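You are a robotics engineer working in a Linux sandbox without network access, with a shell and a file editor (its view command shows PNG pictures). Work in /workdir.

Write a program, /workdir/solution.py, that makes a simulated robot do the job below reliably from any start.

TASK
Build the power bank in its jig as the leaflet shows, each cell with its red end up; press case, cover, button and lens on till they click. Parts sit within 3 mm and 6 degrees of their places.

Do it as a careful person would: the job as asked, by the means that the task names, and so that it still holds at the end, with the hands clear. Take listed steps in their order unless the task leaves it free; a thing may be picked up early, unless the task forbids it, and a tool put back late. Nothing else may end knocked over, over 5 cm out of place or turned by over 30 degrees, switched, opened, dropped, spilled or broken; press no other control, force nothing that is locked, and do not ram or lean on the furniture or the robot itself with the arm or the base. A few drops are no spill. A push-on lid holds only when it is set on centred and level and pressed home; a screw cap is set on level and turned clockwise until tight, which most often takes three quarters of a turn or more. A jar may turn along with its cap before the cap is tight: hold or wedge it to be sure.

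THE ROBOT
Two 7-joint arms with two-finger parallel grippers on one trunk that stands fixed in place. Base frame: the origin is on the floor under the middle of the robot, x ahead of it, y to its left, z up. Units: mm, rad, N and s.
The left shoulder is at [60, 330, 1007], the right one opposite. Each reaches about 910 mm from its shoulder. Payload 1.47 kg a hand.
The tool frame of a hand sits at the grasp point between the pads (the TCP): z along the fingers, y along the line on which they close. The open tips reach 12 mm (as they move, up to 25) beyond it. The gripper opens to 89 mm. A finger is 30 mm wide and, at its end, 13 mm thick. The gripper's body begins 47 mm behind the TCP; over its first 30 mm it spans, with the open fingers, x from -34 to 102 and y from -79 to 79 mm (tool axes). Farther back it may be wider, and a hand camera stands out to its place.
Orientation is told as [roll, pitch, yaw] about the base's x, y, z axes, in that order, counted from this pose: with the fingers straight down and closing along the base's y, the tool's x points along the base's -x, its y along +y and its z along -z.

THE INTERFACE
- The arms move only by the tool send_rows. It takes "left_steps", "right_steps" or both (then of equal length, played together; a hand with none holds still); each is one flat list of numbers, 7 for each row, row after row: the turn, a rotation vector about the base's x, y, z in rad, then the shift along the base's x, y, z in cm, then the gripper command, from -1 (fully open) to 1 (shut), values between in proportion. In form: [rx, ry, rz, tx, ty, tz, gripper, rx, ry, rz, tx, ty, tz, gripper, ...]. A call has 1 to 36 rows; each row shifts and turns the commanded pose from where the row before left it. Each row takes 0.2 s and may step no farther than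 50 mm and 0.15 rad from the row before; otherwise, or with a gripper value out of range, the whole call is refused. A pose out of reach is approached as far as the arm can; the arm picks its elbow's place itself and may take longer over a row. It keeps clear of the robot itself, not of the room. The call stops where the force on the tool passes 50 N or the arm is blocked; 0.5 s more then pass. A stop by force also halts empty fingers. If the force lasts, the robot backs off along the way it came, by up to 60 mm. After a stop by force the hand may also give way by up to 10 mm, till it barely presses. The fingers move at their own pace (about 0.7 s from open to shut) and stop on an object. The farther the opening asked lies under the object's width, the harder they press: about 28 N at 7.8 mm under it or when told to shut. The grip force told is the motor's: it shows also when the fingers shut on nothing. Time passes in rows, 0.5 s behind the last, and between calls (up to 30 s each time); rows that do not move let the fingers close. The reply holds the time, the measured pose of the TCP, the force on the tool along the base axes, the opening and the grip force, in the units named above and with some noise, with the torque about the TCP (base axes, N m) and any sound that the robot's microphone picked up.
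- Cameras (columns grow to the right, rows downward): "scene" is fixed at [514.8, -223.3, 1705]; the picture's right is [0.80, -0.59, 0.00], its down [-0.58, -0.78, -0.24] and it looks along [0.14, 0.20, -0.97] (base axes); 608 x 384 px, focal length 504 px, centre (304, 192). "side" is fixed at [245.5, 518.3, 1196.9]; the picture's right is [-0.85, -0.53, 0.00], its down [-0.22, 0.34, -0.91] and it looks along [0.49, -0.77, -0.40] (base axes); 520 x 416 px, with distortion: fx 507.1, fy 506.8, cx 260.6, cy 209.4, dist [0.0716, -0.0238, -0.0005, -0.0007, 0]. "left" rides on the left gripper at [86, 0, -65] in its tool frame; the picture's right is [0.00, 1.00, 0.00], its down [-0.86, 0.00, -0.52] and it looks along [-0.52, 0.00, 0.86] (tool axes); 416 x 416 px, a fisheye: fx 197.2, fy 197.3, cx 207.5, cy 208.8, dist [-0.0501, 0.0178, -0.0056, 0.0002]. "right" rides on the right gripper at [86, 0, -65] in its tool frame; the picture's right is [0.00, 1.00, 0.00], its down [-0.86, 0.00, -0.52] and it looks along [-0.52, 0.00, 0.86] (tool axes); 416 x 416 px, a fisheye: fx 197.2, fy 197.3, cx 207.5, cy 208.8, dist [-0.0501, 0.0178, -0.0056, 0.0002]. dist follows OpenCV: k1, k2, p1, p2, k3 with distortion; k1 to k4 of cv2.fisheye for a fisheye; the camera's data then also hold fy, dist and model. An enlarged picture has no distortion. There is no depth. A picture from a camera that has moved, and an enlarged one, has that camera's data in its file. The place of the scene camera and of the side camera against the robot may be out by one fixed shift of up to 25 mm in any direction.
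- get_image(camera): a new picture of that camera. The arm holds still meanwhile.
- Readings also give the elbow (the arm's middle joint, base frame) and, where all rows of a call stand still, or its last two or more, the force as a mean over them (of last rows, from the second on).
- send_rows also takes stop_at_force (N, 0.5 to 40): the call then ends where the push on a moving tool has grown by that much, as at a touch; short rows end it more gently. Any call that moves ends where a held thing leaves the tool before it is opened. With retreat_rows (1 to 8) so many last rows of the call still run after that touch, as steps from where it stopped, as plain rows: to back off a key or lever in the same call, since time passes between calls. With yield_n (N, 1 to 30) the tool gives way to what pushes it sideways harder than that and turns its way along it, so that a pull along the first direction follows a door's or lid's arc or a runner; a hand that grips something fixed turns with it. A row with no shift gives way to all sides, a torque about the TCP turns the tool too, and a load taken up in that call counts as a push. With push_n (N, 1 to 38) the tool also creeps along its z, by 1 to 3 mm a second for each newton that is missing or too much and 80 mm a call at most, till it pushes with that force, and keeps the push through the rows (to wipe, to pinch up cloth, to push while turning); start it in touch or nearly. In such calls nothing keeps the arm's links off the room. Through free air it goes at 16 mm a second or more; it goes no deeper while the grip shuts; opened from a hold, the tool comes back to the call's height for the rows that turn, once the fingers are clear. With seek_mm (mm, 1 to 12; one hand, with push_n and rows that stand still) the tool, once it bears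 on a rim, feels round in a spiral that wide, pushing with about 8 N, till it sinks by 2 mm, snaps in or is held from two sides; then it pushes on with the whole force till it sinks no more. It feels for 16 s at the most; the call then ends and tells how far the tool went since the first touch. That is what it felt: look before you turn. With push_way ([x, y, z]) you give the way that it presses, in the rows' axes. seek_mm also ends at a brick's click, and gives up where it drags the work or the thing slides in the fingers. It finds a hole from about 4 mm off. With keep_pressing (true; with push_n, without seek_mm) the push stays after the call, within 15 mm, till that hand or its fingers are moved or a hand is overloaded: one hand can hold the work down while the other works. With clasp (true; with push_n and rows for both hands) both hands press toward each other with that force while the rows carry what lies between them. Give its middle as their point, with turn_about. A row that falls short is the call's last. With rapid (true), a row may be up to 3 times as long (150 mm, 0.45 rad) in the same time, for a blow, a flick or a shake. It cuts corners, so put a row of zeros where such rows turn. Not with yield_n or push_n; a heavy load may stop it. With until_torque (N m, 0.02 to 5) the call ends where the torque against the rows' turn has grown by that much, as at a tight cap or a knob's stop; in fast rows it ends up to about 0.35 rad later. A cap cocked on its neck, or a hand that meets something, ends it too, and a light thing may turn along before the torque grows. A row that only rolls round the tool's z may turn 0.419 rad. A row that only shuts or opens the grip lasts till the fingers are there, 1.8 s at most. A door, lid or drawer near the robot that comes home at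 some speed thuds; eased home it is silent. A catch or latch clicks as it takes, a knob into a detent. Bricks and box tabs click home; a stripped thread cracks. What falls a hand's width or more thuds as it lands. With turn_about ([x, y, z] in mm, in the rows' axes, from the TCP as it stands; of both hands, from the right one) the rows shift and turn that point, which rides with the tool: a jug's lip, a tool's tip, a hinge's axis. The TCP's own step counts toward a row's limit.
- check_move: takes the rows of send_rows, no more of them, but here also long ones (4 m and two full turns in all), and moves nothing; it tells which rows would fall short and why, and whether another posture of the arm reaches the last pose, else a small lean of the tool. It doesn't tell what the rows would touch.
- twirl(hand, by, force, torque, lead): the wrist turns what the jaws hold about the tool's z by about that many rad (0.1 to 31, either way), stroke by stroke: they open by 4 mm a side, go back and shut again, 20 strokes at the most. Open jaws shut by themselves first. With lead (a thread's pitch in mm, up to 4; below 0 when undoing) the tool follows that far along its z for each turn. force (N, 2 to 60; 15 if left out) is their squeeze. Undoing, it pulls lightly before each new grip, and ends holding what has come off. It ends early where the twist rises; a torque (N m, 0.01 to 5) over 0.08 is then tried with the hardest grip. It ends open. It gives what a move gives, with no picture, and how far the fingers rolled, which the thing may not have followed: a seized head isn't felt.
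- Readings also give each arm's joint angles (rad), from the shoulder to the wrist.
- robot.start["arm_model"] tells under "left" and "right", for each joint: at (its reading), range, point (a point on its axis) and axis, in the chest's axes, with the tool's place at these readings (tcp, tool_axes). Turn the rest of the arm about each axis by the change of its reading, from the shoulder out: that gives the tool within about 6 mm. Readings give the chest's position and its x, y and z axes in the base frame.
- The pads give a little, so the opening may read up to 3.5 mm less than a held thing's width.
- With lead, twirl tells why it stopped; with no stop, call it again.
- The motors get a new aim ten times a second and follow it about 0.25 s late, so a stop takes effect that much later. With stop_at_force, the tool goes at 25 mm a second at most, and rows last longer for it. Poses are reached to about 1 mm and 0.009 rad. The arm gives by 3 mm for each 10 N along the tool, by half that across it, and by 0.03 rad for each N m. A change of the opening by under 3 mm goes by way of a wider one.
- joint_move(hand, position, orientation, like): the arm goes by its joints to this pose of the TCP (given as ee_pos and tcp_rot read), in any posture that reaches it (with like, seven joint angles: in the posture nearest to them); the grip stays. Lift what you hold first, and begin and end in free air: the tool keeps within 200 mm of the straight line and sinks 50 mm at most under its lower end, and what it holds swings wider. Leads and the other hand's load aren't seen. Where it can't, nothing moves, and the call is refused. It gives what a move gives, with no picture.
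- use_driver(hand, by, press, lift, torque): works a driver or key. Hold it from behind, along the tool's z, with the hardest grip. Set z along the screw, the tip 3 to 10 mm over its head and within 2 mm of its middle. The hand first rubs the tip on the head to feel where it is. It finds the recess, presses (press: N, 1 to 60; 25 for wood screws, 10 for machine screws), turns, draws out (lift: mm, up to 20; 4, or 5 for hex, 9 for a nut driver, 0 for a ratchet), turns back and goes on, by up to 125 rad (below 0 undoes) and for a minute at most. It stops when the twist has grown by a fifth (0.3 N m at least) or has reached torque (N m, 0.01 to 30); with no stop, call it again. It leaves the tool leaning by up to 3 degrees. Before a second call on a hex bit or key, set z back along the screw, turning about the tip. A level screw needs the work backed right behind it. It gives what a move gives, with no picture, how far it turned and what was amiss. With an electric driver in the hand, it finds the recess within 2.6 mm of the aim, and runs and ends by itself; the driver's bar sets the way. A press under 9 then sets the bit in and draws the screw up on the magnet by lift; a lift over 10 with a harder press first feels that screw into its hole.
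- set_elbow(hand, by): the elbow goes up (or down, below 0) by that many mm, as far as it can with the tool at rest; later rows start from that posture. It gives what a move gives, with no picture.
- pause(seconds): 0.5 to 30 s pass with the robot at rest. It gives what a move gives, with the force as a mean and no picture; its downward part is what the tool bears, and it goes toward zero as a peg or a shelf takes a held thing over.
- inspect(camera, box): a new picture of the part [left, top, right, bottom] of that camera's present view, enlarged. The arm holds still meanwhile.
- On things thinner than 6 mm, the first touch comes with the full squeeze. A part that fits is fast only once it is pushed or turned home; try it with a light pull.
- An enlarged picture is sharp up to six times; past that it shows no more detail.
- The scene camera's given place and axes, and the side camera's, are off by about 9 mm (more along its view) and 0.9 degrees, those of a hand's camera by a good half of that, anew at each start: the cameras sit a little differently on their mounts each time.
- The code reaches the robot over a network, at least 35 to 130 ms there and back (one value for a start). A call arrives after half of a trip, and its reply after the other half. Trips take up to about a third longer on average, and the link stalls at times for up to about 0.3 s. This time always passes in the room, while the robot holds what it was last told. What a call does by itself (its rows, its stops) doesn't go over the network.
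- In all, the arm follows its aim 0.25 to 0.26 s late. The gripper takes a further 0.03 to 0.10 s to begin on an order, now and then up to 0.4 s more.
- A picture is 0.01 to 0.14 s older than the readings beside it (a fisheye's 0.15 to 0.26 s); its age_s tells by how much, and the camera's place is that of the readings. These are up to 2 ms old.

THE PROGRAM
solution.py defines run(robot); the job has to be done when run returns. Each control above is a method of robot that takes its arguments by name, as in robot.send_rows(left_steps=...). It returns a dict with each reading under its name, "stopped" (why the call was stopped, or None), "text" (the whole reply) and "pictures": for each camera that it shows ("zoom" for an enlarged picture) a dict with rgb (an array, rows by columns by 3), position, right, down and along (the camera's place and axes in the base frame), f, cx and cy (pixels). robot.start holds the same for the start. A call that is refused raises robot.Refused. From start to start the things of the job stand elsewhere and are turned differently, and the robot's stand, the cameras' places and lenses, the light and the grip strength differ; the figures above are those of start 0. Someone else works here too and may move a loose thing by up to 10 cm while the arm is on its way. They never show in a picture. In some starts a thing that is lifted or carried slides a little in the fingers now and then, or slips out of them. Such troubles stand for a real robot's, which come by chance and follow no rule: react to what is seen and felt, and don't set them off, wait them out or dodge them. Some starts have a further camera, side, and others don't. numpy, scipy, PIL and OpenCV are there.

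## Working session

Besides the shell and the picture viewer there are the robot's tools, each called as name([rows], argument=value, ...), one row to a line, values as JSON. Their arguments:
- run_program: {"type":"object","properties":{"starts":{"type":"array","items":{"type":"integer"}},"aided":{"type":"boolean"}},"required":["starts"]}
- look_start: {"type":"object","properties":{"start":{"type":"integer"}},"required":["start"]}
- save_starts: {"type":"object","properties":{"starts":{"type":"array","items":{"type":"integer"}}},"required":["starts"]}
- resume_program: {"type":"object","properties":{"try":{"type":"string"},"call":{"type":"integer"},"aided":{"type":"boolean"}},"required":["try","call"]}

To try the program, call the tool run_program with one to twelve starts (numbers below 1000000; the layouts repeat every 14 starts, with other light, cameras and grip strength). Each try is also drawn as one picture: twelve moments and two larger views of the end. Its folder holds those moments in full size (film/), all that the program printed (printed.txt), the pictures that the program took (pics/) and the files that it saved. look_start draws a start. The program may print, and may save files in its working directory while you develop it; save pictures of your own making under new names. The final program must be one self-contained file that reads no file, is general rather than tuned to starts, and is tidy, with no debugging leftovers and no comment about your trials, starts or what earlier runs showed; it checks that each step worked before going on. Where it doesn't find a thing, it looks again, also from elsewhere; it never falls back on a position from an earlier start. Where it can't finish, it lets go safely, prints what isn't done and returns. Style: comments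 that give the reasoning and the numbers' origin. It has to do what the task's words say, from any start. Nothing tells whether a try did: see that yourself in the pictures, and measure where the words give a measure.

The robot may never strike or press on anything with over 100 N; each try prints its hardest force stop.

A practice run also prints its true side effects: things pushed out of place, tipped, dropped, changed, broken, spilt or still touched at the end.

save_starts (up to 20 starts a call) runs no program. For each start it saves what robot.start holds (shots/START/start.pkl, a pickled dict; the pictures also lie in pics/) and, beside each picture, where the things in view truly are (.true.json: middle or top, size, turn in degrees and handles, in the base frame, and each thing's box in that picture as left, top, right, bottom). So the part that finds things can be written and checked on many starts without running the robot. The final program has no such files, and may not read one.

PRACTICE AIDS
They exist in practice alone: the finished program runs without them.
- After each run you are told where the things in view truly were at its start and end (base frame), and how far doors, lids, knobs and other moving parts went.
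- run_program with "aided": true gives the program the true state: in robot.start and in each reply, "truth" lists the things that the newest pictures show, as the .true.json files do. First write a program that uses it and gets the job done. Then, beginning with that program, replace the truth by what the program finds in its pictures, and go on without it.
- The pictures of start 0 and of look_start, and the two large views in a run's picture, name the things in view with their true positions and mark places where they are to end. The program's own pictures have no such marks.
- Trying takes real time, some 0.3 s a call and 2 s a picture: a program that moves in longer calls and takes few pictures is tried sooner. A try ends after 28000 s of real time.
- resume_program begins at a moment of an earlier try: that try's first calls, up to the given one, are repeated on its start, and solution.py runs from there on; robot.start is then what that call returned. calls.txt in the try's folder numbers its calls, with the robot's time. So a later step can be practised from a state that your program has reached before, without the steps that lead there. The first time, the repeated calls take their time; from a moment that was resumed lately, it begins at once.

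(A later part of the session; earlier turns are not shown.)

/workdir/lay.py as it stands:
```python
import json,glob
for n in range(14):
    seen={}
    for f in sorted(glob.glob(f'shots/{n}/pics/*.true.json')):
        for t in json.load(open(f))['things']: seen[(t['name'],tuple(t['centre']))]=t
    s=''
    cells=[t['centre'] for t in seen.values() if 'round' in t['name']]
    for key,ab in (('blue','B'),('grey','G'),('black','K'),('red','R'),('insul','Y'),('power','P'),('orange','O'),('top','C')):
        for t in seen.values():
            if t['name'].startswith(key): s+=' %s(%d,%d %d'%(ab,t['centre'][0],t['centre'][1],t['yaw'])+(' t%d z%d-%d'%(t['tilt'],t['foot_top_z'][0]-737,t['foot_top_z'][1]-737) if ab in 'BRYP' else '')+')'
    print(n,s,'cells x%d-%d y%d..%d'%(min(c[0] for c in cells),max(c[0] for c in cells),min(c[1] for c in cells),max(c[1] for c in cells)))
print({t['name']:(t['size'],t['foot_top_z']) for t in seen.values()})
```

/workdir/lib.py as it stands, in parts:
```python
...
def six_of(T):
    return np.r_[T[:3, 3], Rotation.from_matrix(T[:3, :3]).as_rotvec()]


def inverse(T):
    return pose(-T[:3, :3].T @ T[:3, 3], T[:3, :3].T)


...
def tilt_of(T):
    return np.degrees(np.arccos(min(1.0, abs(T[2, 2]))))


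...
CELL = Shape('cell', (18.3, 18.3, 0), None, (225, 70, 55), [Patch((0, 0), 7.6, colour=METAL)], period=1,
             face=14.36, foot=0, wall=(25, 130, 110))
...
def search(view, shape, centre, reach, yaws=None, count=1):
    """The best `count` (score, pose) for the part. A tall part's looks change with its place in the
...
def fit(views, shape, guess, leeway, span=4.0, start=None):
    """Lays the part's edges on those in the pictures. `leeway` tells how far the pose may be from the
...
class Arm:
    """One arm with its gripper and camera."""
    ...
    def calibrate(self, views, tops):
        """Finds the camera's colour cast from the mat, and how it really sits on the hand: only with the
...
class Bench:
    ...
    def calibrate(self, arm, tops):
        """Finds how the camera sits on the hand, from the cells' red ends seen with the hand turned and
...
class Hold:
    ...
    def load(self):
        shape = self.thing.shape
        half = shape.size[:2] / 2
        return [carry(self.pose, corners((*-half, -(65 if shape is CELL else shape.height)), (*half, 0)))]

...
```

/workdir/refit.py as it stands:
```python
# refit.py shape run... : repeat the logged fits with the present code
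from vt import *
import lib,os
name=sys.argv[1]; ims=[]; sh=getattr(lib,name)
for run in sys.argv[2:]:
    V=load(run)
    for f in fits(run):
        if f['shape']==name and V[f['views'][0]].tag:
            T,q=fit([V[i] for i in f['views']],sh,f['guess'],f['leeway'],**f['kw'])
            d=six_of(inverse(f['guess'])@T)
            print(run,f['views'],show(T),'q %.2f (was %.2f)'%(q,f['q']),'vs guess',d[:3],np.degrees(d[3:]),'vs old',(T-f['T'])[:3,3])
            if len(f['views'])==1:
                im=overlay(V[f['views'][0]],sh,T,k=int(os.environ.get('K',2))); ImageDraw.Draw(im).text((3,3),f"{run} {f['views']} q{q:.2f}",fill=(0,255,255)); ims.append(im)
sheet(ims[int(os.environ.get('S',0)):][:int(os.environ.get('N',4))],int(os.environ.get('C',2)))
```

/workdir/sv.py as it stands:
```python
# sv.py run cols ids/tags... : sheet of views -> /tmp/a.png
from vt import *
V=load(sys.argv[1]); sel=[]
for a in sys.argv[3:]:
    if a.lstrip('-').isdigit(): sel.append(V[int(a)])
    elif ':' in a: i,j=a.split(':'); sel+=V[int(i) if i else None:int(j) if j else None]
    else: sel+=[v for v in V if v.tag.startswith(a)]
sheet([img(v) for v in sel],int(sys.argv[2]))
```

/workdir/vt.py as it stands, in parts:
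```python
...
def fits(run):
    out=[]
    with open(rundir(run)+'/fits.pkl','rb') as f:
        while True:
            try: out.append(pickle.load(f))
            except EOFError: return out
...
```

```bash
cd /workdir && python3 lay.py; cat runs/024_start10/printed.txt | cut -c1-200 | head -90
```

```text
0  B(573,61 -84 t0 z7-9) G(593,-289 -92) K(672,61 -107) R(663,-306 -85 t0 z7-9) Y(743,60 -90 t0 z7-9) P(825,23 -112 t0 z0-9) O(738,-300 -94) C(777,-152 -95) cells x659-715 y-210..-58
1  B(559,64 -87 t15 z0-14) G(583,-298 -91) K(671,62 -80) R(664,-297 -98 t0 z7-9) Y(754,66 -92 t0 z7-9) P(774,-39 -82 t0 z0-9) O(750,-298 -91) C(820,-183 -81) cells x649-700 y-201..-50
2  B(560,58 -86 t15 z0-15) G(566,-296 -85) K(667,65 -77) R(688,-306 -94 t11 z0-10) Y(745,67 -90 t0 z7-9) P(809,-34 -80 t20 z0-24) O(816,-298 -83) C(782,-159 -81) cells x660-714 y-205..-53
3  B(564,64 -84 t0 z7-9) G(575,-303 -90) K(640,68 -97) R(660,-303 -90 t0 z7-9) Y(756,68 -97 t0 z7-9) P(834,-58 -98 t0 z7-16) O(729,-296 -97) C(825,-224 -109) cells x660-730 y-185..-30
4  B(563,61 -87 t0 z7-9) G(590,-295 -92) K(676,55 -81) R(660,-303 -90 t0 z7-9) Y(754,69 -97 t0 z7-9) P(818,8 -89 t5 z0-17) O(731,-284 -87) C(839,-167 -91) cells x663-743 y-192..-35
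5  B(557,57 -85 t14 z0-14) G(566,-299 -94) K(645,56 -99) R(649,-301 -102 t0 z7-9) Y(733,66 -77 t0 z7-9) P(844,-25 -81 t13 z0-19) O(765,-301 -93) C(804,-148 -74) cells x678-735 y-202..-49
6  B(594,61 -86 t14 z0-13) G(569,-294 -69) K(669,50 -95) R(666,-301 -87 t0 z7-9) Y(760,70 -92 t16 z0-15) P(853,1 -90 t6 z0-18) O(776,-300 -89) C(837,-173 -78) cells x661-726 y-209..-55
7  B(559,66 -94 t15 z0-14) G(574,-299 -104) K(660,67 -90) R(657,-276 -80 t0 z7-9) Y(746,71 -87 t0 z7-9) P(817,-54 -103 t0 z7-16) O(762,-296 -83) C(842,-218 -84) cells x666-746 y-183..-26
8  B(565,61 -92 t0 z7-9) G(586,-291 -82) K(650,33 -95) R(675,-301 -90 t18 z0-15) Y(774,57 -101 t12 z0-11) P(786,-59 -90 t0 z0-9) O(755,-303 -90) C(800,-168 -90) cells x652-723 y-215..-59
9  B(578,59 -108 t0 z7-9) G(592,-304 -88) K(668,54 -88) R(675,-301 -91 t16 z0-14) Y(744,72 -89 t0 z7-9) P(808,-60 -74 t13 z0-23) O(747,-296 -82) C(841,-198 -95) cells x678-737 y-193..-40
10  B(564,64 -104 t0 z7-9) G(579,-292 -81) K(656,61 -81) R(658,-299 -89 t0 z7-9) Y(748,63 -95 t0 z7-9) P(819,40 -80 t0 z0-9) O(761,-293 -90) C(830,-136 -99) cells x666-734 y-205..-49
11  B(564,63 -76 t0 z7-9) G(565,-305 -89) K(679,54 -94) R(681,-280 -85 t14 z0-12) Y(764,68 -85 t13 z0-13) P(798,-53 -88 t12 z0-19) O(755,-303 -90) C(838,-243 -85) cells x654-733 y-189..-32
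12  B(573,58 -82 t0 z7-9) G(569,-294 -109) K(653,54 -80) R(649,-296 -100 t0 z7-9) Y(728,69 -83 t13 z0-14) P(775,-59 -75 t0 z0-9) O(764,-295 -87) C(846,-195 -94) cells x657-711 y-191..-39
13  B(582,68 -90 t0 z7-9) G(572,-306 -88) K(680,41 -88) R(653,-300 -94 t0 z7-9) Y(745,67 -90 t0 z7-9) P(817,-29 -87 t10 z0-24) O(747,-298 -87) C(819,-181 -83) cells x677-746 y-208..-52
{'blue contact plate': ([88.0, 45.0, 2.0], [744.0, 746.0]), 'grey cell spacer': ([88.0, 46.0, 22.0], [737.0, 759.0]), 'round cell': ([18.0, 18.0, 65.0], [741.0, 806.0]), 'black cell spacer': ([88.0, 46.0, 20.0], [737.0, 757.0]), 'red contact plate': ([86.0, 43.0, 2.0], [744.0, 746.0]), 'insulating plate': ([86.0, 43.0, 2.0], [744.0, 746.0]), 'power board': ([86.0, 43.0, 9.0], [737.0, 761.0]), 'orange case': ([96.0, 53.0, 74.0], [737.0, 811.0]), 'top cover': ([96.0, 53.0, 6.0], [737.0, 743.0])}
right camera: 63 sightings agree to 0.04 mm
left camera: 63 sightings agree to 0.06 mm
== 0 blue contact plate  call 76 t 158 view 23
  plan left cost 0 w 45 depth 4.5 tilt 0 564.00 63.79 745.32|r0.1 p-0.1 y75.6
  closed 44.3 6.7 [-0.1  0.4  4.3] off [1.49 0.94 2.43]
  in hand q 1.00 [ 0.21 -1.22  0.46] [-1.38 -0.31 -0.09] 44.3 6.1
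  check q 1.00 [ 0.6  -0.01 -0.87] [-0.4  -0.76 -0.33] z over mat 12.3
== 1 grey cell spacer  call 100 t 199 view 27
  plan right cost 0.0 w 46 depth 10 tilt 0 578.78 -291.29 758.58|r0.0 p0.0 y98.7
  closed 45.4 14.4 [-0.2  0.4 -0.2] off [ 0.29 -0.15  0.57]
  in hand q 0.63 [-0.89 -0.36 -0.51] [0.94 0.23 0.03] 45.4 13.8
  set (0, 0) release -5.5 at [ 0.56  0.17 -0.01] [-0.5 -0.2  0.7]
  check q 0.81 [ 1.2  -0.74  1.41] [-0.53  0.79  0.07] z over mat 36.7
== 2 cell  call 124 t 240 view 31
  plan right cost 0.0 w 18.3 depth 9 tilt 0 687.09 -204.47 805.59|r0.0 p0.0 y0.0
  closed 18.3 16.9 [ 0.3 -0.3 -0.3] off [ 0.4   0.38 -0.09]
  in hand q 1.00 [0.24 1.35 1.03] [-0.01  0.   -0.  ] 18.3 17.8
  set (0, 0) release 11.4 at [ 0.43  0.15 11.08] [-0.3 -0.2 -0.4]
  check q 1.00 [-0.35 -0.63  1.09] [-0. -0. -0.] z over mat 79.6
== 3 cell  call 143 t 267 view 34
  plan right cost 0.0 w 18.3 depth 9 tilt 0 679.96 -155.07 805.56|r0.0 p0.0 y0.0
  closed 18.0 16.7 [-0.5  1.1 -0.2] off [ 0.33 -0.4  -0.4 ]
  in hand q 1.00 [-0.57  0.51  0.87] [-0.01 -0.   -0.  ] 18.0 16.9
  set (0, 0) release 11.6 at [-0.08 -0.02 10.93] [ 0.3 -0.1 -0.7]
  check q 1.00 [-1.32 -0.83  1.4 ] [-0.   -0.01 -0.  ] z over mat 79.9
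== 4 cell  call 161 t 294 view 37
  plan right cost 0.0 w 18.3 depth 9 tilt 0 672.82 -105.63 805.59|r0.0 p0.0 y0.0
  closed 18.1 16.6 [ 0.7 -0.2  0.2] off [ 1.02 -0.8   0.63]
  in hand q 1.00 [ 1.76 -0.19  1.03] [-0.    0.02 -0.  ] 18.1 16.7
  set (0, 0) release 10.8 at [ 0.59 -0.51 11.16] [ 0.5 -0.7 -0.4]
  check q 1.00 [-0.56 -0.5   1.29] [-0.  0. -0.] z over mat 79.8
== 5 cell  call 179 t 322 view 40
  plan right cost 0.0 w 18.3 depth 9 tilt 0 665.68 -56.21 805.54|r0.0 p0.0 y0.0
  closed 18.5 16.4 [ 0.4  1.  -0.3] off [ 0.1  -0.07  0.18]
  in hand q 1.00 [0.01 0.55 0.77] [-0.01  0.   -0.  ] 18.5 16.4
  set (0, 0) release 11.0 at [ 0.4  -0.1  10.84] [0.2 0.1 0.1]
  check q 1.00 [-0.25 -0.24  1.68] [-0. -0. -0.] z over mat 80.2
== 6 cell  call 198 t 349 view 43
  plan right cost 0.0 w 18.3 depth 9 tilt 0 734.52 -197.62 805.49|r0.0 p0.0 y0.0
  closed 18.2 17.1 [-1.1  0.   0.6] off [ 1.24 -0.55  0.49]
  in hand q 1.00 [ 0.96 -0.36  0.59] [ 0.    0.01 -0.  ] 18.2 17.1
  set (0, 0) release 10.5 at [ 0.53 -0.56 10.16] [-0.5  0.3 -0.7]
  check q 1.00 [-0.59 -0.42  1.26] [ 0. -0. -0.] z over mat 79.8
== 7 cell  call 218 t 381 view 46
  plan right cost 0.0 w 18.3 depth 9 tilt 0 727.41 -148.20 805.56|r0.0 p0.0 y0.0
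  closed 18.7 16.9 [ 1.  -0.5  0.4] off [-0.13  1.13 -0.6 ]
  in hand q 1.00 [0.11 1.31 0.92] [-0.01  0.   -0.  ] 18.7 16.7
  set (0, 0) release 11.9 at [ 0.37  0.13 11.58] [-0.2 -0.2 -0.9]
  check q 1.00 [-0.39 -0.01  1.52] [-0. -0. -0.] z over mat 80.0
== 8 cell  call 237 t 413 view 49
  plan right cost 0.0 w 18.3 depth 9 tilt 0 720.27 -98.80 805.53|r0.0 p0.0 y0.0
  closed 18.5 16.7 [0.3 0.2 0.3] off [ 0.88  0.09 -0.44]
  in hand q 1.00 [0.5  1.33 0.71] [-0.01  0.01 -0.  ] 18.5 16.6
  set (0, 0) release 11.6 at [-0.52 -0.21 10.71] [ 1.   0.5 -1.1]
  check q 1.00 [-1.08 -0.46  1.36] [-0. -0. -0.] z over mat 79.9
== 9 cell  call 257 t 440 view 52
  plan right cost 6.0 w 18.3 depth 9 tilt 6 713.14 -49.33 805.46|r0.0 p0.0 y0.0
  closed 17.9 16.6 [ 0.5 -0.2  0.2] off [ 0.23 -0.61 -0.19]
  in hand q 1.00 [ 0.4  -0.93  1.  ] [ 0.01  0.01 -0.  ] 17.9 16.4
  set (0, 0) release 11.5 at [-0.01  0.03 11.2 ] [ 0.4 -0.8 -0.4]
  check q 1.00 [-0.82 -0.19  0.97] [-0.  0. -0.] z over mat 79.5
== 10 black cell spacer  call 286 t 483 view 57
  plan left cost 0.0 w 46 depth 7 tilt 0 656.38 60.91 747.58|r0.0 p-0.0 y98.5
  closed 45.4 14.5 [-0.7 -0.3  0.2] off [ 0.17 -0.04 -0.4 ]
  in hand q 0.96 [ 0.08 -0.15 -0.02] [-0.04 -0.07 -0.09] 45.4 14.2
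  set (0, 0) release -9.0 at [ 1.07 -0.57 -0.05] [-0.5  0.6  2.8]
  check q 0.97 [-0.61 -0.94  0.06] [-0.38 -0.05  0.28] z over mat 79.5
== 11 red contact plate  call 310 t 522 view 61
  plan right cost 5 w 86 depth 4.5 tilt 5 657.96 -299.66 745.71|r-0.1 p0.1 y91.3
  closed 86.2 7.3 [0.4 0.8 2. ] off [0.45 0.34 1.31]
  in hand q 0.90 [ 0.29 -0.15  0.43] [-0.58  0.65 -0.09] 86.2 6.9
  set (0, 0) release 3.2 at [ 0.23 -0.2   3.54] [-0.4  0.4  0.2]
  check q 0.96 [0.12 0.28 0.76] [-0.31  0.08  0.36] z over mat 82.0
== 12 insulating plate  call 335 t 564 view 65
  plan left cost 10 w 86 depth 4.5 tilt 10 748.51 63.18 744.96|r0.0 p-0.5 y85.1
  closed 85.7 7.3 [ 0.4 -0.3  0.8] off [-0.02  0.18  1.21]
  in hand q 1.00 [ 0.08 -0.32  0.75] [ 0.25 -1.23 -0.16] 85.7 7.2
  set (0, 0) release 2.5 at [-0.57 -0.22  2.97] [0.6 0.1 0. ]
  check q 1.00 [-0.07  0.6  -0.02] [-0.23 -0.03  0.21] z over mat 83.0
== 13 power board  call 359 t 604 view 69
  plan left cost 25.0 w 35 depth 6 tilt 25 819.04 39.42 738.90|r0.3 p-0.8 y-80.3
  closed 34.7 13.1 [ 0.  -0.5  0.3] off [-0.4  -0.65  0.34]
  in hand q 0.96 [0.56 0.93 0.29] [-1.24  0.82 -0.25] 34.7 13.1
  set (0, 0) release -5.2 at [ 0.72 -0.65  0.41] [-1.   0.7  3.4]
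  check q 0.99 [0.16 0.16 0.11] [1.2  0.01 0.73] z over mat 84.9
== 14 orange case  call 384 t 642 view 73
  plan right cost 0.0 w 53 depth 18 tilt 0 760.16 -292.54 811.37|r0.1 p-0.0 y89.9
  closed 53.4 21.9 [ 0.  -0.3 -0.1] off [ 0.61 -0.01  0.14]
  in hand q 0.86 [ 0.06 -0.97  0.13] [ 0.57 -0.25  0.06] 53.4 20.8
   [call 404 t=681.6 send_rows] heard: snap {'heard': 'snap'}
```

```bash
cd /workdir && python3 sv.py 24.10 4 82:94 && cp /tmp/a.png /tmp/b1.png; python3 sv.py 24.1 4 79:88 && cp /tmp/a.png /tmp/b2.png; python3 -c "
from PIL import Image
for n in ('b1','b2'):
    im=Image.open(f'/tmp/{n}.png'); print(im.size)"
```

```text
(1664, 1248)
(1664, 1248)
```

View /tmp/b1.png

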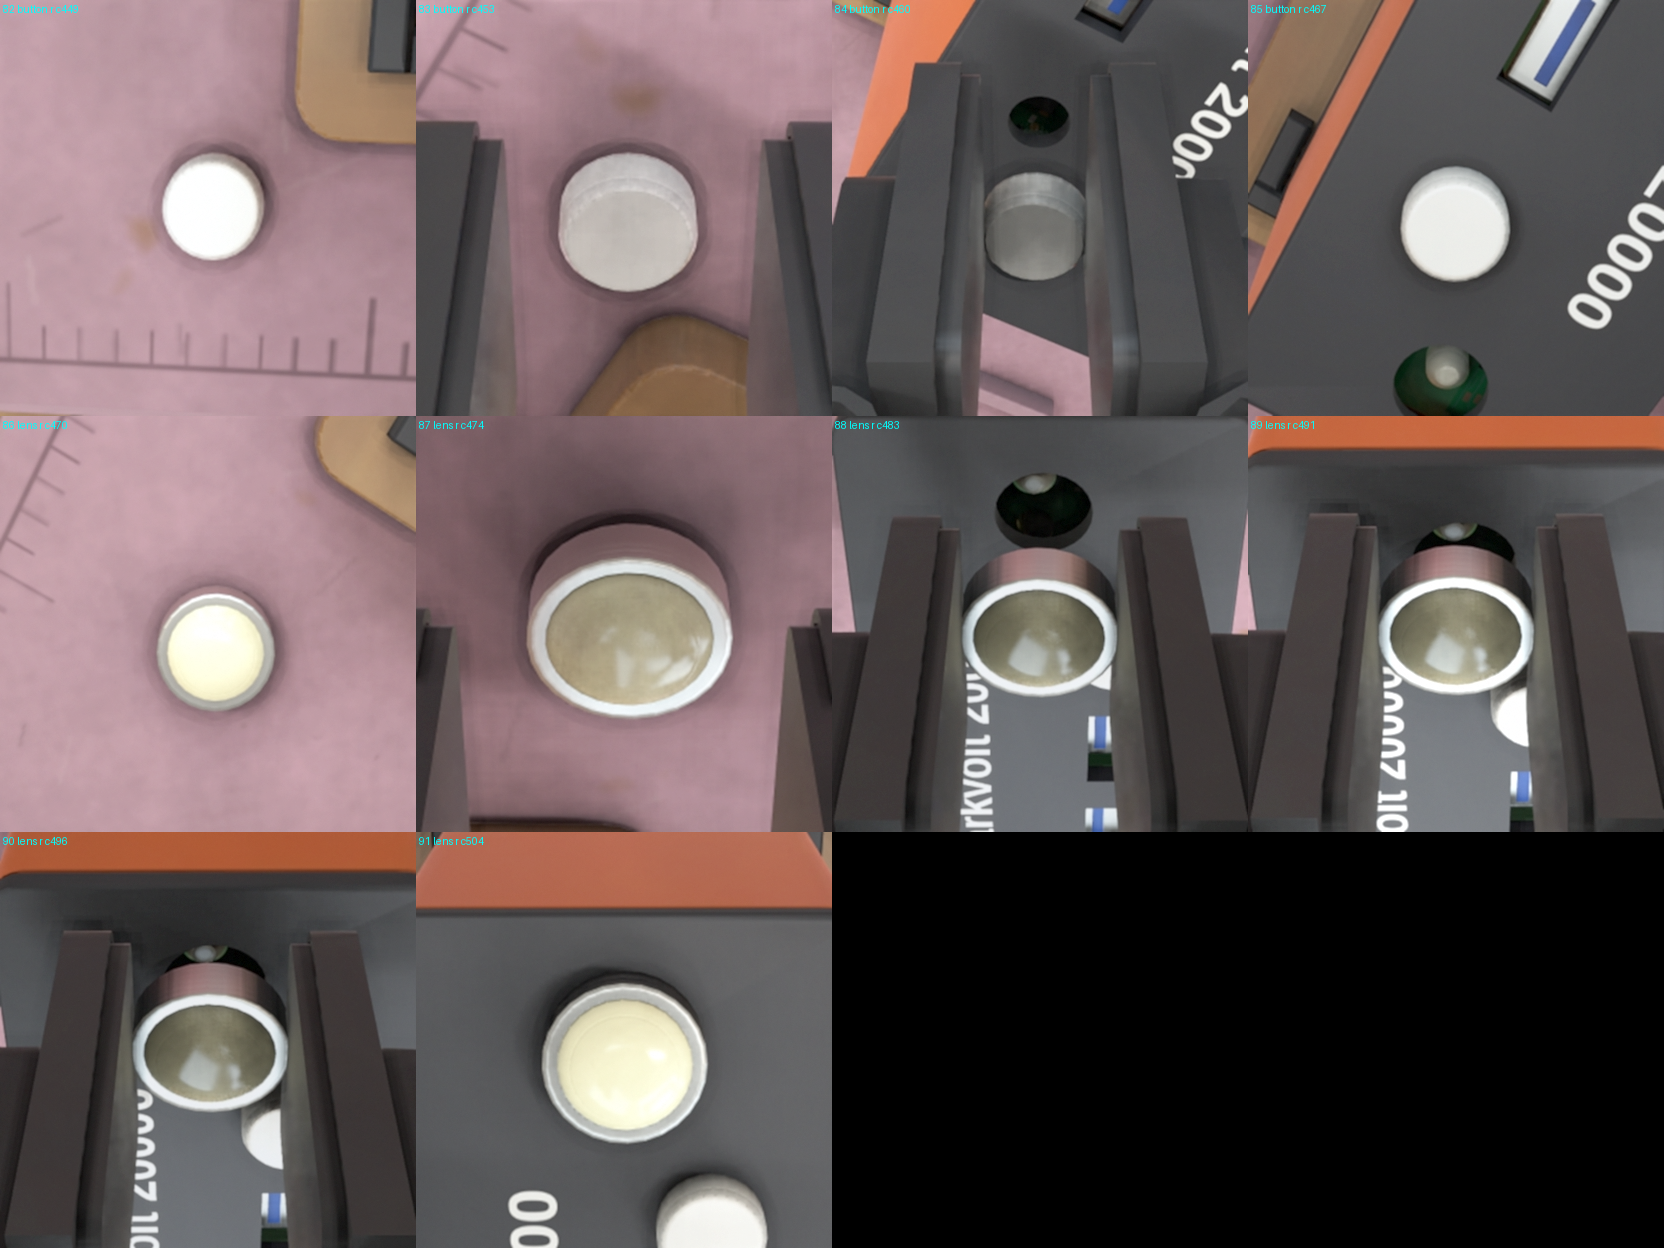

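View /workdir/runs/024_start10/film.png

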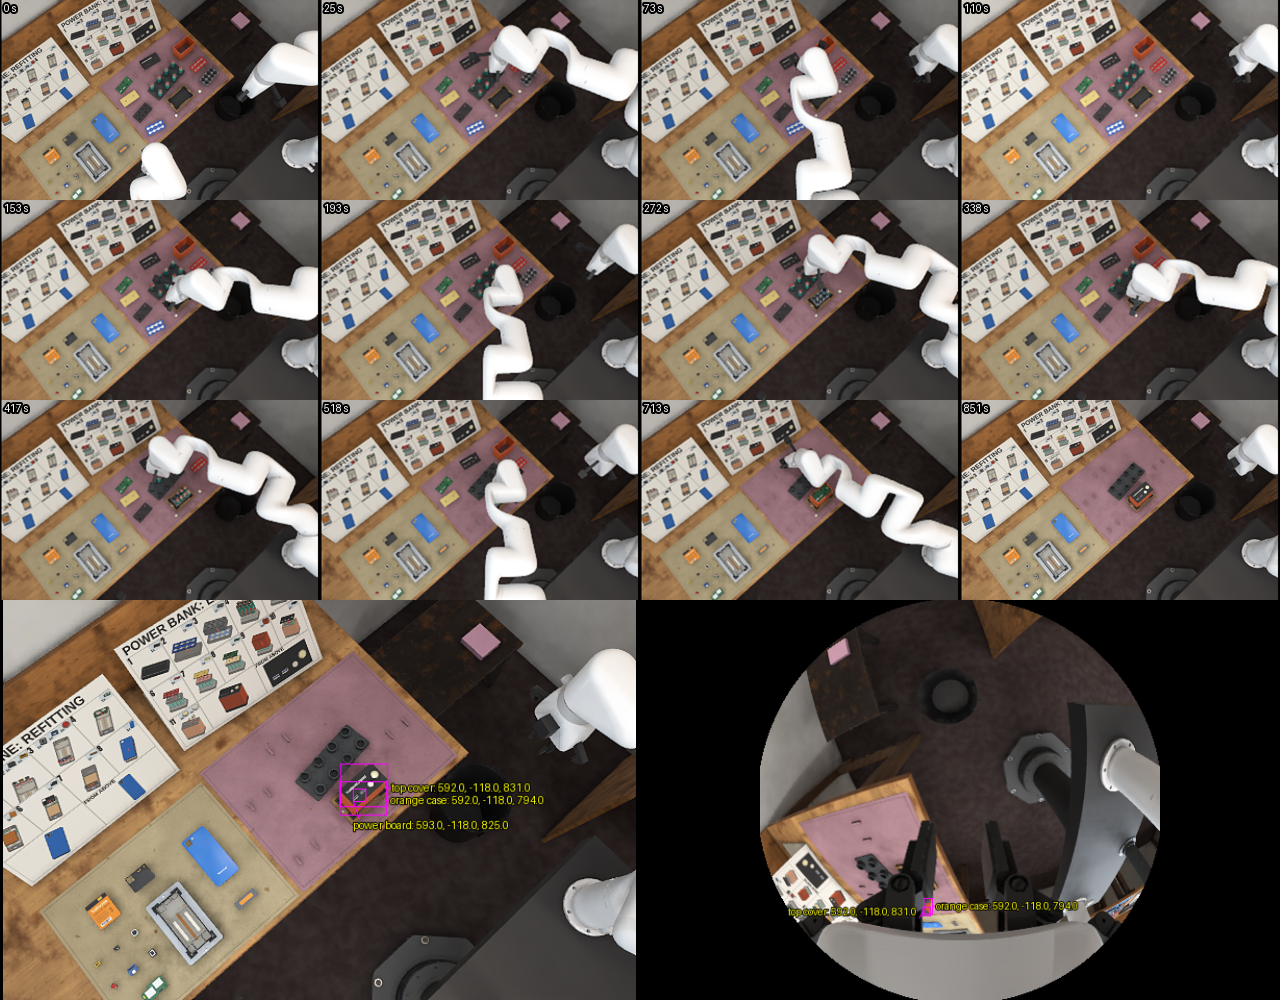

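```bash
cd /workdir && cat > t15.py <<'EOF'
from vt import *
import lib
from multiprocessing import Pool
def job(run):
    V=[v for v in load(run) if v.tag=='']
    out=run
    for side in ('right','left'):
        vs=[v for v in V if v.side==side]
        first=vs[0] if side=='right' else None
        if side=='right':
            centre=np.r_[700,-120,808.5]
            first.gains=np.ones(3,np.float32)
            tops=np.array([T[:3,3] for s,T in search(first,CELL,centre,170,count=8) if s>0.5]); vs=vs[1:9]
        else: vs=vs[:8]
        a=Arm.__new__(Arm); a.side=side; a.mount=inverse(vs[0].tool)@vs[0].camera
        m0=a.mount.copy()
        tops=a.calibrate(vs,tops)
        out+=' %s z %.2f +-%.2f xy %s corr %s'%(side,np.median(tops[:,2]),tops[:,2].std(),tops[:,:2].mean(0),six_of(inverse(m0)@a.mount)[:3])
    return out
with Pool(6) as p:
    for o in p.map(job,['24.0','24.1','24.3','24.4','24.8','24.10']): print(o)
EOF
nproc; time python3 t15.py | grep -v sightings
```

```text
2
24.0 right z 805.44 +-0.05 xy [ 685.97 -108.73] corr [ 3.5  -1.25 -6.44] left z 806.48 +-0.05 xy [ 685.65 -108.55] corr [ 2.31  4.26 -4.31]
24.1 right z 805.58 +-0.12 xy [ 674.56 -125.53] corr [-2.72 -0.5   0.24] left z 805.41 +-0.13 xy [ 674.62 -125.8 ] corr [ 2.88 -1.   -3.6 ]
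24.3 right z 805.68 +-0.10 xy [ 695.04 -107.56] corr [-0.8  -0.71 -3.02] left z 805.55 +-0.10 xy [ 695.1 -107.5] corr [ 4.21 -1.26  7.18]
24.4 right z 806.05 +-0.10 xy [ 702.93 -113.93] corr [-5.2   1.34  1.41] left z 806.23 +-0.07 xy [ 702.88 -113.94] corr [ 0.34  2.71 -8.25]
24.8 right z 805.90 +-0.07 xy [ 687.85 -137.31] corr [ 3.76  4.49 -2.87] left z 805.53 +-0.14 xy [ 687.96 -137.44] corr [ -1.86  -3.59 -12.43]
24.10 right z 806.20 +-0.07 xy [ 699.75 -126.88] corr [-0.39  3.29  0.85] left z 805.55 +-0.04 xy [ 700.11 -126.91] corr [ 5.87  4.43 -8.23]
real	0m49.063s
user	1m31.183s
sys	0m3.788s
```

```bash
cd /workdir && N=12 C=4 K=1 python3 refit.py BUTTON 24.1 24.3 24.10 2>&1 | cut -c1-200
```

```text
24.1 [84] 571.44 -29.37 743.89 | r0.0 p-0.0 y0.00 q 0.78 (was 0.81) vs guess [ 0.7   0.14 -0.02] [ 0.01 -0.01  0.  ] vs old [-0.01  0.02 -0.05]
24.1 [85] 571.46 -30.22 743.95 | r0.0 p-0.0 y-0.00 q 1.00 (was 1.00) vs guess [-0.   -0.83  0.04] [ 0.03 -0.   -0.  ] vs old [0.   0.01 0.01]
24.1 [84, 85] 571.53 -29.51 744.72 | r0.0 p0.0 y0.00 q 0.88 (was 0.89) vs guess [0.07 0.72 0.81] [0.03 0.01 0.  ] vs old [-0.    0.01  0.02]
24.1 [86] 582.70 -130.74 854.13 | r-0.0 p-0.0 y-0.00 q 1.00 (was 0.50) vs guess [-0.43 -2.51  0.03] [-0.02 -0.01 -0.  ] vs old [-0.06  0.05  0.02]
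24.1 [89] 542.23 -153.16 743.92 | r0.0 p-0.0 y0.00 q 0.41 (was 0.41) vs guess [ 0.84 -0.9   0.01] [ 0. -0.  0.] vs old [-0.    0.02  0.  ]
24.3 [86] 591.13 -20.38 743.99 | r0.0 p-0.0 y0.00 q 0.78 (was 0.78) vs guess [-0.29 -0.4  -0.06] [ 0.01 -0.    0.  ] vs old [-0.02  0.02 -0.04]
24.3 [87] 591.44 -20.69 744.08 | r0.0 p0.0 y0.00 q 1.00 (was 1.00) vs guess [ 0.3  -0.29  0.03] [ 0.03  0.   -0.  ] vs old [0.01 0.01 0.01]
24.3 [86, 87] 591.32 -20.43 744.40 | r0.0 p-0.0 y-0.00 q 0.89 (was 0.88) vs guess [-0.12  0.27  0.35] [ 0.03 -0.01  0.  ] vs old [-0.01  0.    0.01]
24.3 [88] 582.49 -133.16 856.92 | r0.0 p-0.0 y-0.11 q 1.00 (was 0.72) vs guess [-0.03 -2.03  0.03] [-0.02 -0.01 -0.  ] vs old [-0.08  0.06  0.02]
24.10 [82] 542.12 -46.85 744.09 | r0.0 p-0.0 y-0.00 q 0.72 (was 0.78) vs guess [ 0.6  -0.23  0.04] [ 0.02 -0.02 -0.  ] vs old [-0.03  0.02 -0.05]
24.10 [83] 542.98 -46.88 744.26 | r0.0 p-0.0 y-0.00 q 1.00 (was 1.00) vs guess [ 0.84 -0.01  0.22] [ 0.01 -0.   -0.  ] vs old [-0.  0.  0.]
24.10 [82, 83] 542.68 -46.67 744.68 | r0.0 p-0.0 y-0.00 q 0.83 (was 0.78) vs guess [-0.31  0.21  0.63] [ 0.05 -0.01  0.  ] vs old [-0.03  0.03  0.05]
24.10 [84] 582.75 -131.49 856.57 | r-0.1 p-0.1 y0.11 q 1.00 (was 0.83) vs guess [ 0.5  -0.84  0.01] [-0.   -0.01 -0.  ] vs old [-0.05 -0.01  0.01]
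24.10 [85] 582.38 -129.96 838.98 | r0.0 p-0.0 y-0.00 q 1.00 (was 0.84) vs guess [0.17 0.64 1.54] [ 0. -0. -0.] vs old [ 0.05 -0.09 -0.24]
```

View /tmp/a.png

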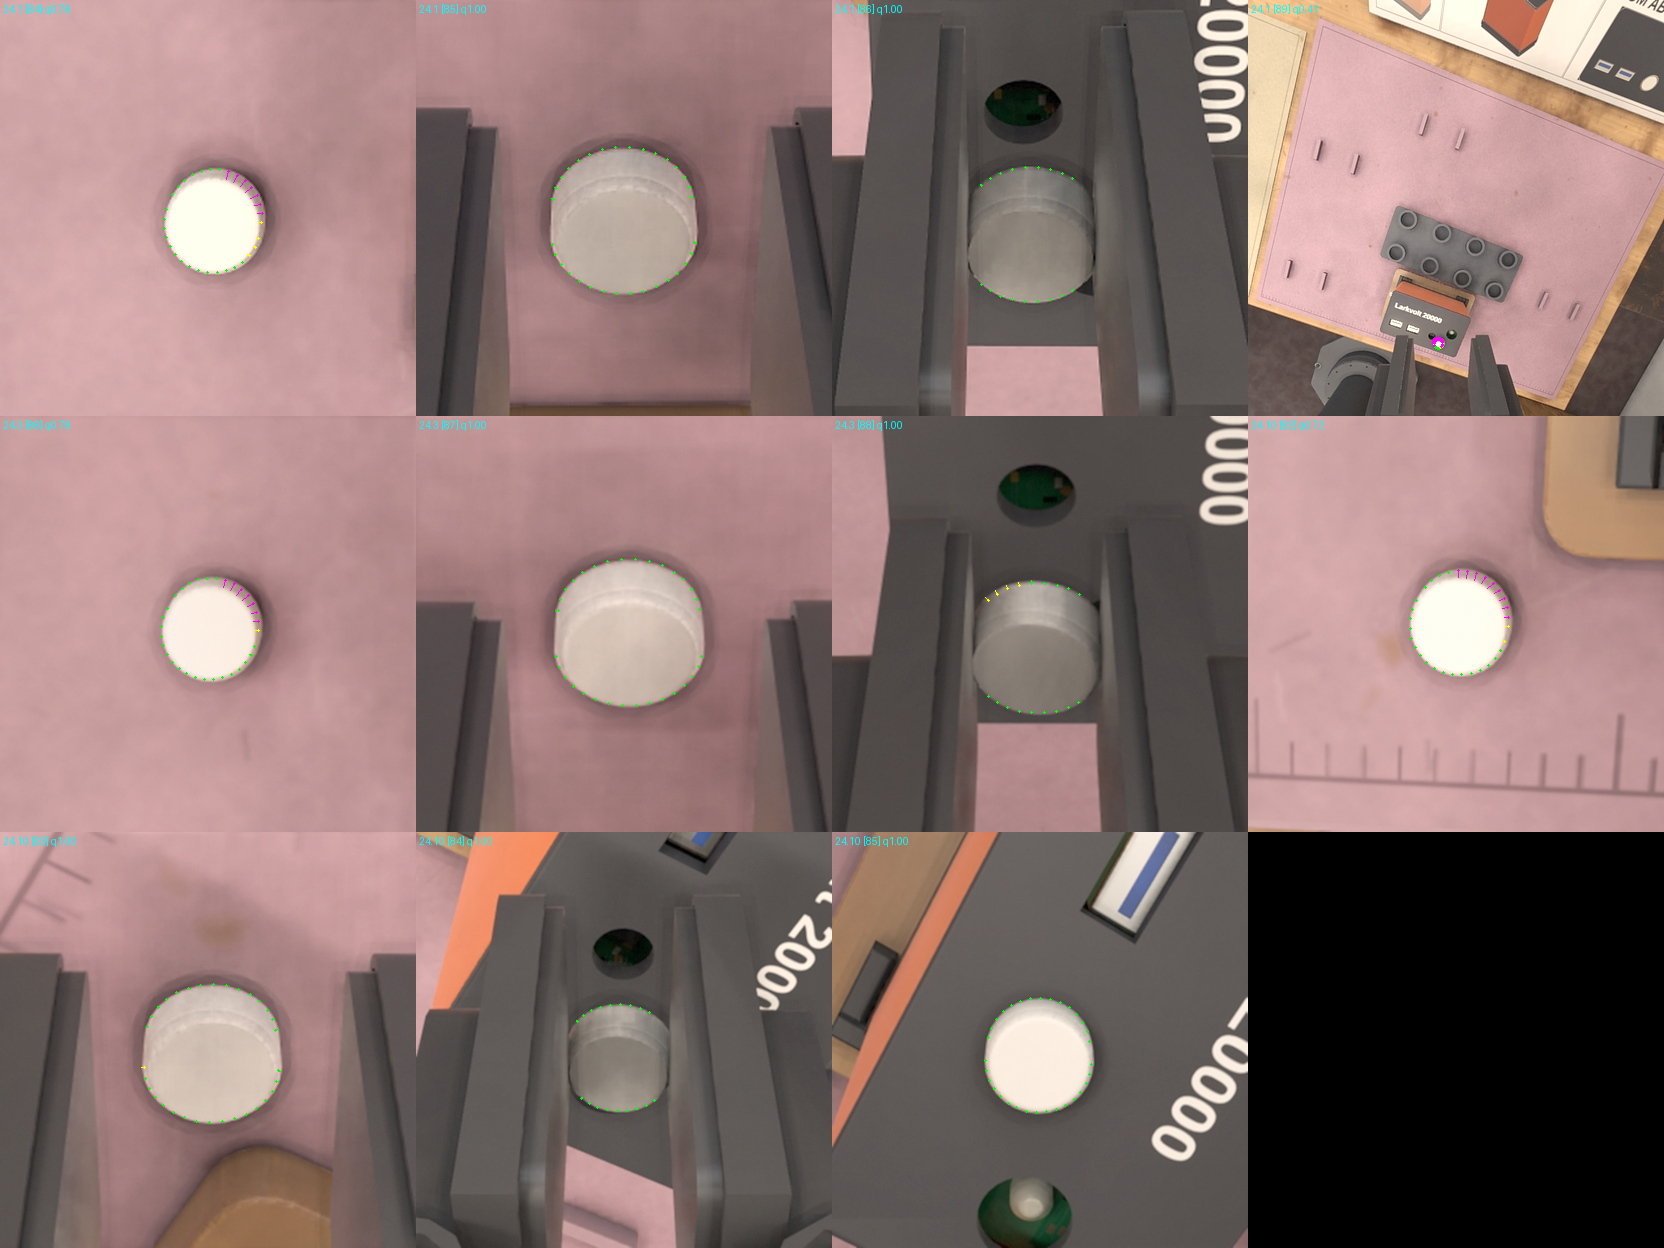

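```bash
cd /workdir && cat > t16.py <<'EOF'
from vt import *
import lib
for run in ['24.1','24.3','24.4','24.8','24.10']:
    V=load(run)
    for f in fits(run):
        v=V[f['views'][0]]
        if f['shape'] in('CELL','BUTTON','LENS') and v.tag and tuple(f['leeway'][:2])==(3,3) and f['kw'].get('span')==2.5:
            sh=getattr(lib,f['shape'])
            o=[]
            for lz in (0.01,30):
                T,q=fit([v],sh,f['guess'],(30,30,lz,.1,.1,.1),span=2.5)
                o.append((inverse(v.tool)@T)[:3,3]-(inverse(v.tool)@f['guess'])[:3,3])
            print(run,v.id,f['shape'],'guess',(inverse(v.tool)@f['guess'])[:3,3],'tilt %.0f'%tilt_of(v.tool),'zfixed',o[0],'free',o[1],'w',v.opening)
EOF
python3 t16.py
```

```text
24.1 32 CELL guess [ 0.18  0.03 16.61] tilt 0 zfixed [-0.57  0.01 -0.  ] free [ 0.17 -0.01 -0.68] w 18.1
24.1 33 CELL guess [ 0.17  0.02 16.1 ] tilt 0 zfixed [ 0.02 -0.01 -0.  ] free [ 0.19 -0.01 -0.16] w 18.1
24.1 34 CELL guess [ 0.31  0.01 15.98] tilt 0 zfixed [-0.01  0.01 -0.  ] free [ 0.23  0.   -0.22] w 18.1
24.1 37 CELL guess [ 0.67 -0.35 16.23] tilt 0 zfixed [-0.34  0.42  0.  ] free [ 0.36  0.4  -0.64] w 18.5
24.1 40 CELL guess [ 0.48 -0.68 16.6 ] tilt 0 zfixed [ 0.07  0.68 -0.  ] free [ 0.77  0.66 -0.65] w 17.8
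24.1 43 CELL guess [-0.59 -0.12 16.24] tilt 0 zfixed [-0.05  0.16  0.  ] free [ 0.55  0.14 -0.55] w 18.4
24.1 46 CELL guess [-0.03  0.06 16.23] tilt 0 zfixed [-0.2  -0.02 -0.  ] free [ 0.58 -0.05 -0.72] w 18.0
24.1 49 CELL guess [-1.21  0.83 17.96] tilt 0 zfixed [-1.09 -0.83 -0.  ] free [-0.14 -0.86 -0.86] w 18.0
24.1 52 CELL guess [ 1.42  0.24 16.57] tilt 0 zfixed [ 0.14 -0.26 -0.  ] free [ 0.9  -0.29 -0.71] w 17.8
24.1 55 CELL guess [-0.55  1.05 16.62] tilt 0 zfixed [-0.06 -1.11 -0.  ] free [ 0.81 -1.14 -0.8 ] w 18.1
24.1 86 BUTTON guess [-9.53  0.6  20.56] tilt 5 zfixed [-2.53 -0.44 -0.22] free [-1.92 -0.45 -0.74] w 13.3
24.3 32 CELL guess [-0.14  0.1  16.39] tilt 0 zfixed [-0.    0.03 -0.  ] free [ 0.75  0.04 -0.7 ] w 18.3
24.3 35 CELL guess [-0.03  0.21 16.33] tilt 0 zfixed [ 0.03 -0.04 -0.  ] free [ 0.94 -0.03 -0.85] w 18.3
24.3 38 CELL guess [-1.34 -0.07 17.06] tilt 0 zfixed [ 0.26  0.28 -0.  ] free [ 1.28  0.28 -0.95] w 17.7
24.3 41 CELL guess [-0.23  0.39 16.6 ] tilt 0 zfixed [-0.31 -0.26 -0.  ] free [ 0.68 -0.25 -0.92] w 18.3
24.3 44 CELL guess [ 0.14  0.02 16.34] tilt 0 zfixed [-0.07  0.09 -0.  ] free [ 0.84  0.1  -0.84] w 18.4
24.3 47 CELL guess [-0.04  0.62 16.41] tilt 0 zfixed [-0.2  -0.48  0.  ] free [ 0.93 -0.47 -1.04] w 17.9
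24.3 50 CELL guess [-0.53  0.62 16.48] tilt 0 zfixed [-0.01 -0.48 -0.  ] free [ 1.29 -0.48 -1.21] w 18.0
24.3 53 CELL guess [-7.34 -0.23 16.72] tilt 6 zfixed [0.18 0.41 0.02] free [ 0.77  0.4  -0.49] w 17.8
24.3 88 BUTTON guess [ 0.12  0.37 21.81] tilt 0 zfixed [-2.06 -0.04 -0.  ] free [-0.58 -0.11 -1.4 ] w 13.2
24.4 35 CELL guess [ 0.52  0.09 16.48] tilt 0 zfixed [-0.23 -0.01 -0.  ] free [ 0.43 -0.05 -0.63] w 18.4
24.4 38 CELL guess [ 0.84  0.38 16.62] tilt 0 zfixed [ 0.02 -0.29 -0.  ] free [ 0.87 -0.34 -0.81] w 18.0
24.4 41 CELL guess [ 0.14 -0.32 16.  ] tilt 0 zfixed [0.13 0.48 0.  ] free [ 0.91  0.44 -0.73] w 18.4
24.4 44 CELL guess [-0.33 -1.14 16.12] tilt 0 zfixed [-0.43  1.35  0.  ] free [ 0.46  1.31 -0.82] w 18.6
24.4 47 CELL guess [-0.53 -0.08 16.79] tilt 0 zfixed [-0.03  0.21 -0.  ] free [ 0.94  0.17 -0.91] w 17.9
24.4 50 CELL guess [ 0.03  0.29 16.26] tilt 0 zfixed [-0.01 -0.25 -0.  ] free [ 0.68 -0.3  -0.65] w 18.1
24.4 53 CELL guess [ 0.14  0.65 17.04] tilt 0 zfixed [ 0.16 -0.62 -0.  ] free [ 0.95 -0.67 -0.75] w 18.4
24.4 56 CELL guess [-7.14 -0.49 17.03] tilt 6 zfixed [0.03 0.68 0.  ] free [ 0.97  0.63 -0.82] w 18.6
24.8 29 CELL guess [ 0.22  0.34 16.11] tilt 0 zfixed [-0.24 -0.25 -0.  ] free [ 0.71 -0.2  -0.96] w 18.1
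24.8 32 CELL guess [-0.27  0.52 17.08] tilt 0 zfixed [-0.34 -0.43 -0.  ] free [ 0.67 -0.36 -1.02] w 18.0
24.8 35 CELL guess [ 0.48 -0.15 15.69] tilt 0 zfixed [0.26 0.37 0.  ] free [ 1.13  0.43 -0.88] w 17.9
24.8 38 CELL guess [-2.23  0.36 16.73] tilt 0 zfixed [-0.22 -0.23 -0.  ] free [ 0.04 -0.22 -0.26] w 18.1
24.8 41 CELL guess [ 0.62 -1.07 16.01] tilt 0 zfixed [-0.34  1.33  0.01] free [ 0.95  1.42 -1.28] w 18.4
24.8 44 CELL guess [ 0.65 -0.01 16.88] tilt 0 zfixed [-0.06  0.09 -0.  ] free [ 0.52  0.12 -0.6 ] w 17.9
24.8 47 CELL guess [-0.68 -0.07 16.38] tilt 0 zfixed [-0.29  0.24 -0.  ] free [ 0.77  0.29 -1.06] w 18.6
24.8 50 CELL guess [-0.95  0.38 17.03] tilt 0 zfixed [ 0.29 -0.32 -0.  ] free [ 1.1  -0.27 -0.81] w 18.2
24.8 51 CELL guess [-0.05  0.1  16.41] tilt 0 zfixed [-0.03  0.08  0.  ] free [ 0.38  0.11 -0.41] w 18.2
24.10 32 CELL guess [-0.15 -0.54 16.21] tilt 0 zfixed [-0.02  0.85 -0.  ] free [ 1.44  0.9  -1.41] w 18.3
24.10 35 CELL guess [ 0.46  0.18 15.9 ] tilt 0 zfixed [-0.15  0.13 -0.  ] free [ 1.08  0.16 -1.19] w 18.0
24.10 38 CELL guess [ 0.23 -1.25 16.92] tilt 0 zfixed [-0.36  1.57 -0.  ] free [ 1.17  1.63 -1.48] w 18.1
24.10 41 CELL guess [ 0.05 -0.02 16.48] tilt 0 zfixed [-0.31  0.28 -0.  ] free [ 0.73  0.29 -1.01] w 18.5
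24.10 44 CELL guess [-0.61  1.2  16.79] tilt 0 zfixed [-0.25 -0.97 -0.  ] free [ 0.54 -0.96 -0.77] w 18.2
24.10 47 CELL guess [-1.01 -0.42 15.7 ] tilt 0 zfixed [ 0.1   0.72 -0.  ] free [ 1.44  0.75 -1.27] w 18.7
24.10 50 CELL guess [ 0.28 -0.78 15.86] tilt 0 zfixed [ 0.16  1.09 -0.  ] free [ 1.14  1.11 -0.95] w 18.5
24.10 53 CELL guess [-7.24 -0.58 16.7 ] tilt 6 zfixed [-0.52  0.91 -0.06] free [ 0.84  0.93 -1.25] w 17.9
24.10 84 BUTTON guess [-9.6   0.36 21.79] tilt 5 zfixed [-0.99  0.01 -0.09] free [-0.66  0.02 -0.39] w 13.3
24.10 88 LENS guess [ 0.79  0.36 19.95] tilt 0 zfixed [-0.39 -0.13 -0.  ] free [ 0.73 -0.09 -1.13] w 18.1
24.10 89 LENS guess [ 0.45  0.24 19.9 ] tilt 0 zfixed [ 0.07 -0.03 -0.  ] free [ 0.73 -0.01 -0.67] w 18.1
24.10 90 LENS guess [ 0.55  0.21 19.87] tilt 0 zfixed [-0.09  0.04 -0.  ] free [ 0.96  0.07 -1.06] w 18.1
```

```bash
cd /workdir && awk '$1>=470 && $1<=492' runs/024_start1/moves.txt | cut -c1-175; grep -n "" runs/024_start1/calls.txt | sed -n 478,486p | cut -c1-250
```

```text
471 771.4 right to [531.02 -36.43 870.24] err [1.38 0.23 0.96] rot 0.31 w 81.3 F [-0.5 -0.3 -0.6] str 447 q [0.675, 0.288, -0.126, 2.019, 0.054, 0.665, 0.529] {'pace': 40.0} 
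474 780.5 right to [571.45 -21.65 842.76] err [ 1.25 -0.55 -0.66] rot 0.31 w 19.9 F [-0.9  0.3 -1.3] str 516 q [0.387, 0.534, 0.155, 1.702, -0.005, 0.869, -1.044] {'pace': 40.
475 783.9 right to [571.45 -21.65 782.22] err [ 0.25 -0.75 -0.52] rot 0.31 w 19.9 F [-0.4  0.1 -0.3] str 511 q [0.419, 0.63, 0.117, 1.735, 0.009, 0.738, -1.059] {'pace': 5, 'f
478 786.7 right to [571.53 -21.79 772.99] err [ 0.47 -0.51 -0.69] rot 0.22 w 19.9 F [-0.1 -0.7  0.3] str 511 q [0.417, 0.649, 0.119, 1.735, 0.005, 0.719, -1.068] {'pace': 3} 
479 787.6 right to [571.34 -21.59 772.78] err [ 0.76 -0.71 -0.28] rot 0.15 w 19.9 F [ 0.8 -0.5 -0.5] str 510 q [0.417, 0.649, 0.119, 1.735, 0.005, 0.719, -1.068] {} 
480 788.6 right to [570.94 -21.23 772.78] err [ 0.16 -0.47 -1.38] rot 0.17 w 19.9 F [-0.5 -0.8 -0.1] str 510 q [0.419, 0.649, 0.119, 1.737, 0.005, 0.716, -1.066] {} 
481 789.9 right to [571.53 -21.79 767.19] err [-0.63 -0.11 -1.19] rot 0.23 w 19.9 F [ 0.3  0.6 -0.6] str 510 q [0.419, 0.66, 0.119, 1.738, 0.003, 0.705, -1.066] {'pace': 2, 'f
483 792.2 right to [571.49 -21.8  779.12] err [ 0.01 -0.   -1.82] rot 0.22 w 13.3 F [0.2 0.6 0.2] str 511 q [0.417, 0.639, 0.12, 1.735, 0.005, 0.73, -1.065] {'pace': 5} 
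484 794.8 right to [ 581.41 -122.25  877.61] err [ 1.09  1.65 -2.01] rot 0.01 w 13.3 F [-0.4 -0.7 -0.4] str 491 q [0.251, 0.382, 0.115, 1.824, 0.049, 0.908, -1.246] {'pace': 3
487 797.7 right to [ 581.78 -119.69  863.6 ] err [-0.08 -0.21 -1.3 ] rot 0.01 w 13.3 F [ 0.  -0.4 -0.3] str 490 q [0.253, 0.4, 0.115, 1.84, 0.047, 0.874, -1.244] {'pace': 3} 
488 799.5 right to [ 581.78 -119.69  858.6 ] err [ 0.12 -0.11  1.5 ] rot 0.01 w 13.3 F [-0.9 -0.1  3.1] str 489 q [0.253, 0.403, 0.115, 1.841, 0.045, 0.869, -1.244] {'pace': 1
489 800.5 right to [ 581.78 -119.69  856.6 ] err [ 0.22 -0.01  3.4 ] rot 0.11 w 13.3 F [-2.1 -1.7  5.2] str 488 q [0.253, 0.403, 0.115, 1.841, 0.044, 0.869, -1.243] {'pace': 2
478:478 786.7 s send_rows
479:479 787.6 s send_rows
480:480 788.6 s send_rows
481:481 789.9 s send_rows
482:482 790.9 s send_rows
483:483 792.2 s send_rows
484:484 794.8 s send_rows
485:485 795.9 s pause
486:486 795.9 s inspect
```

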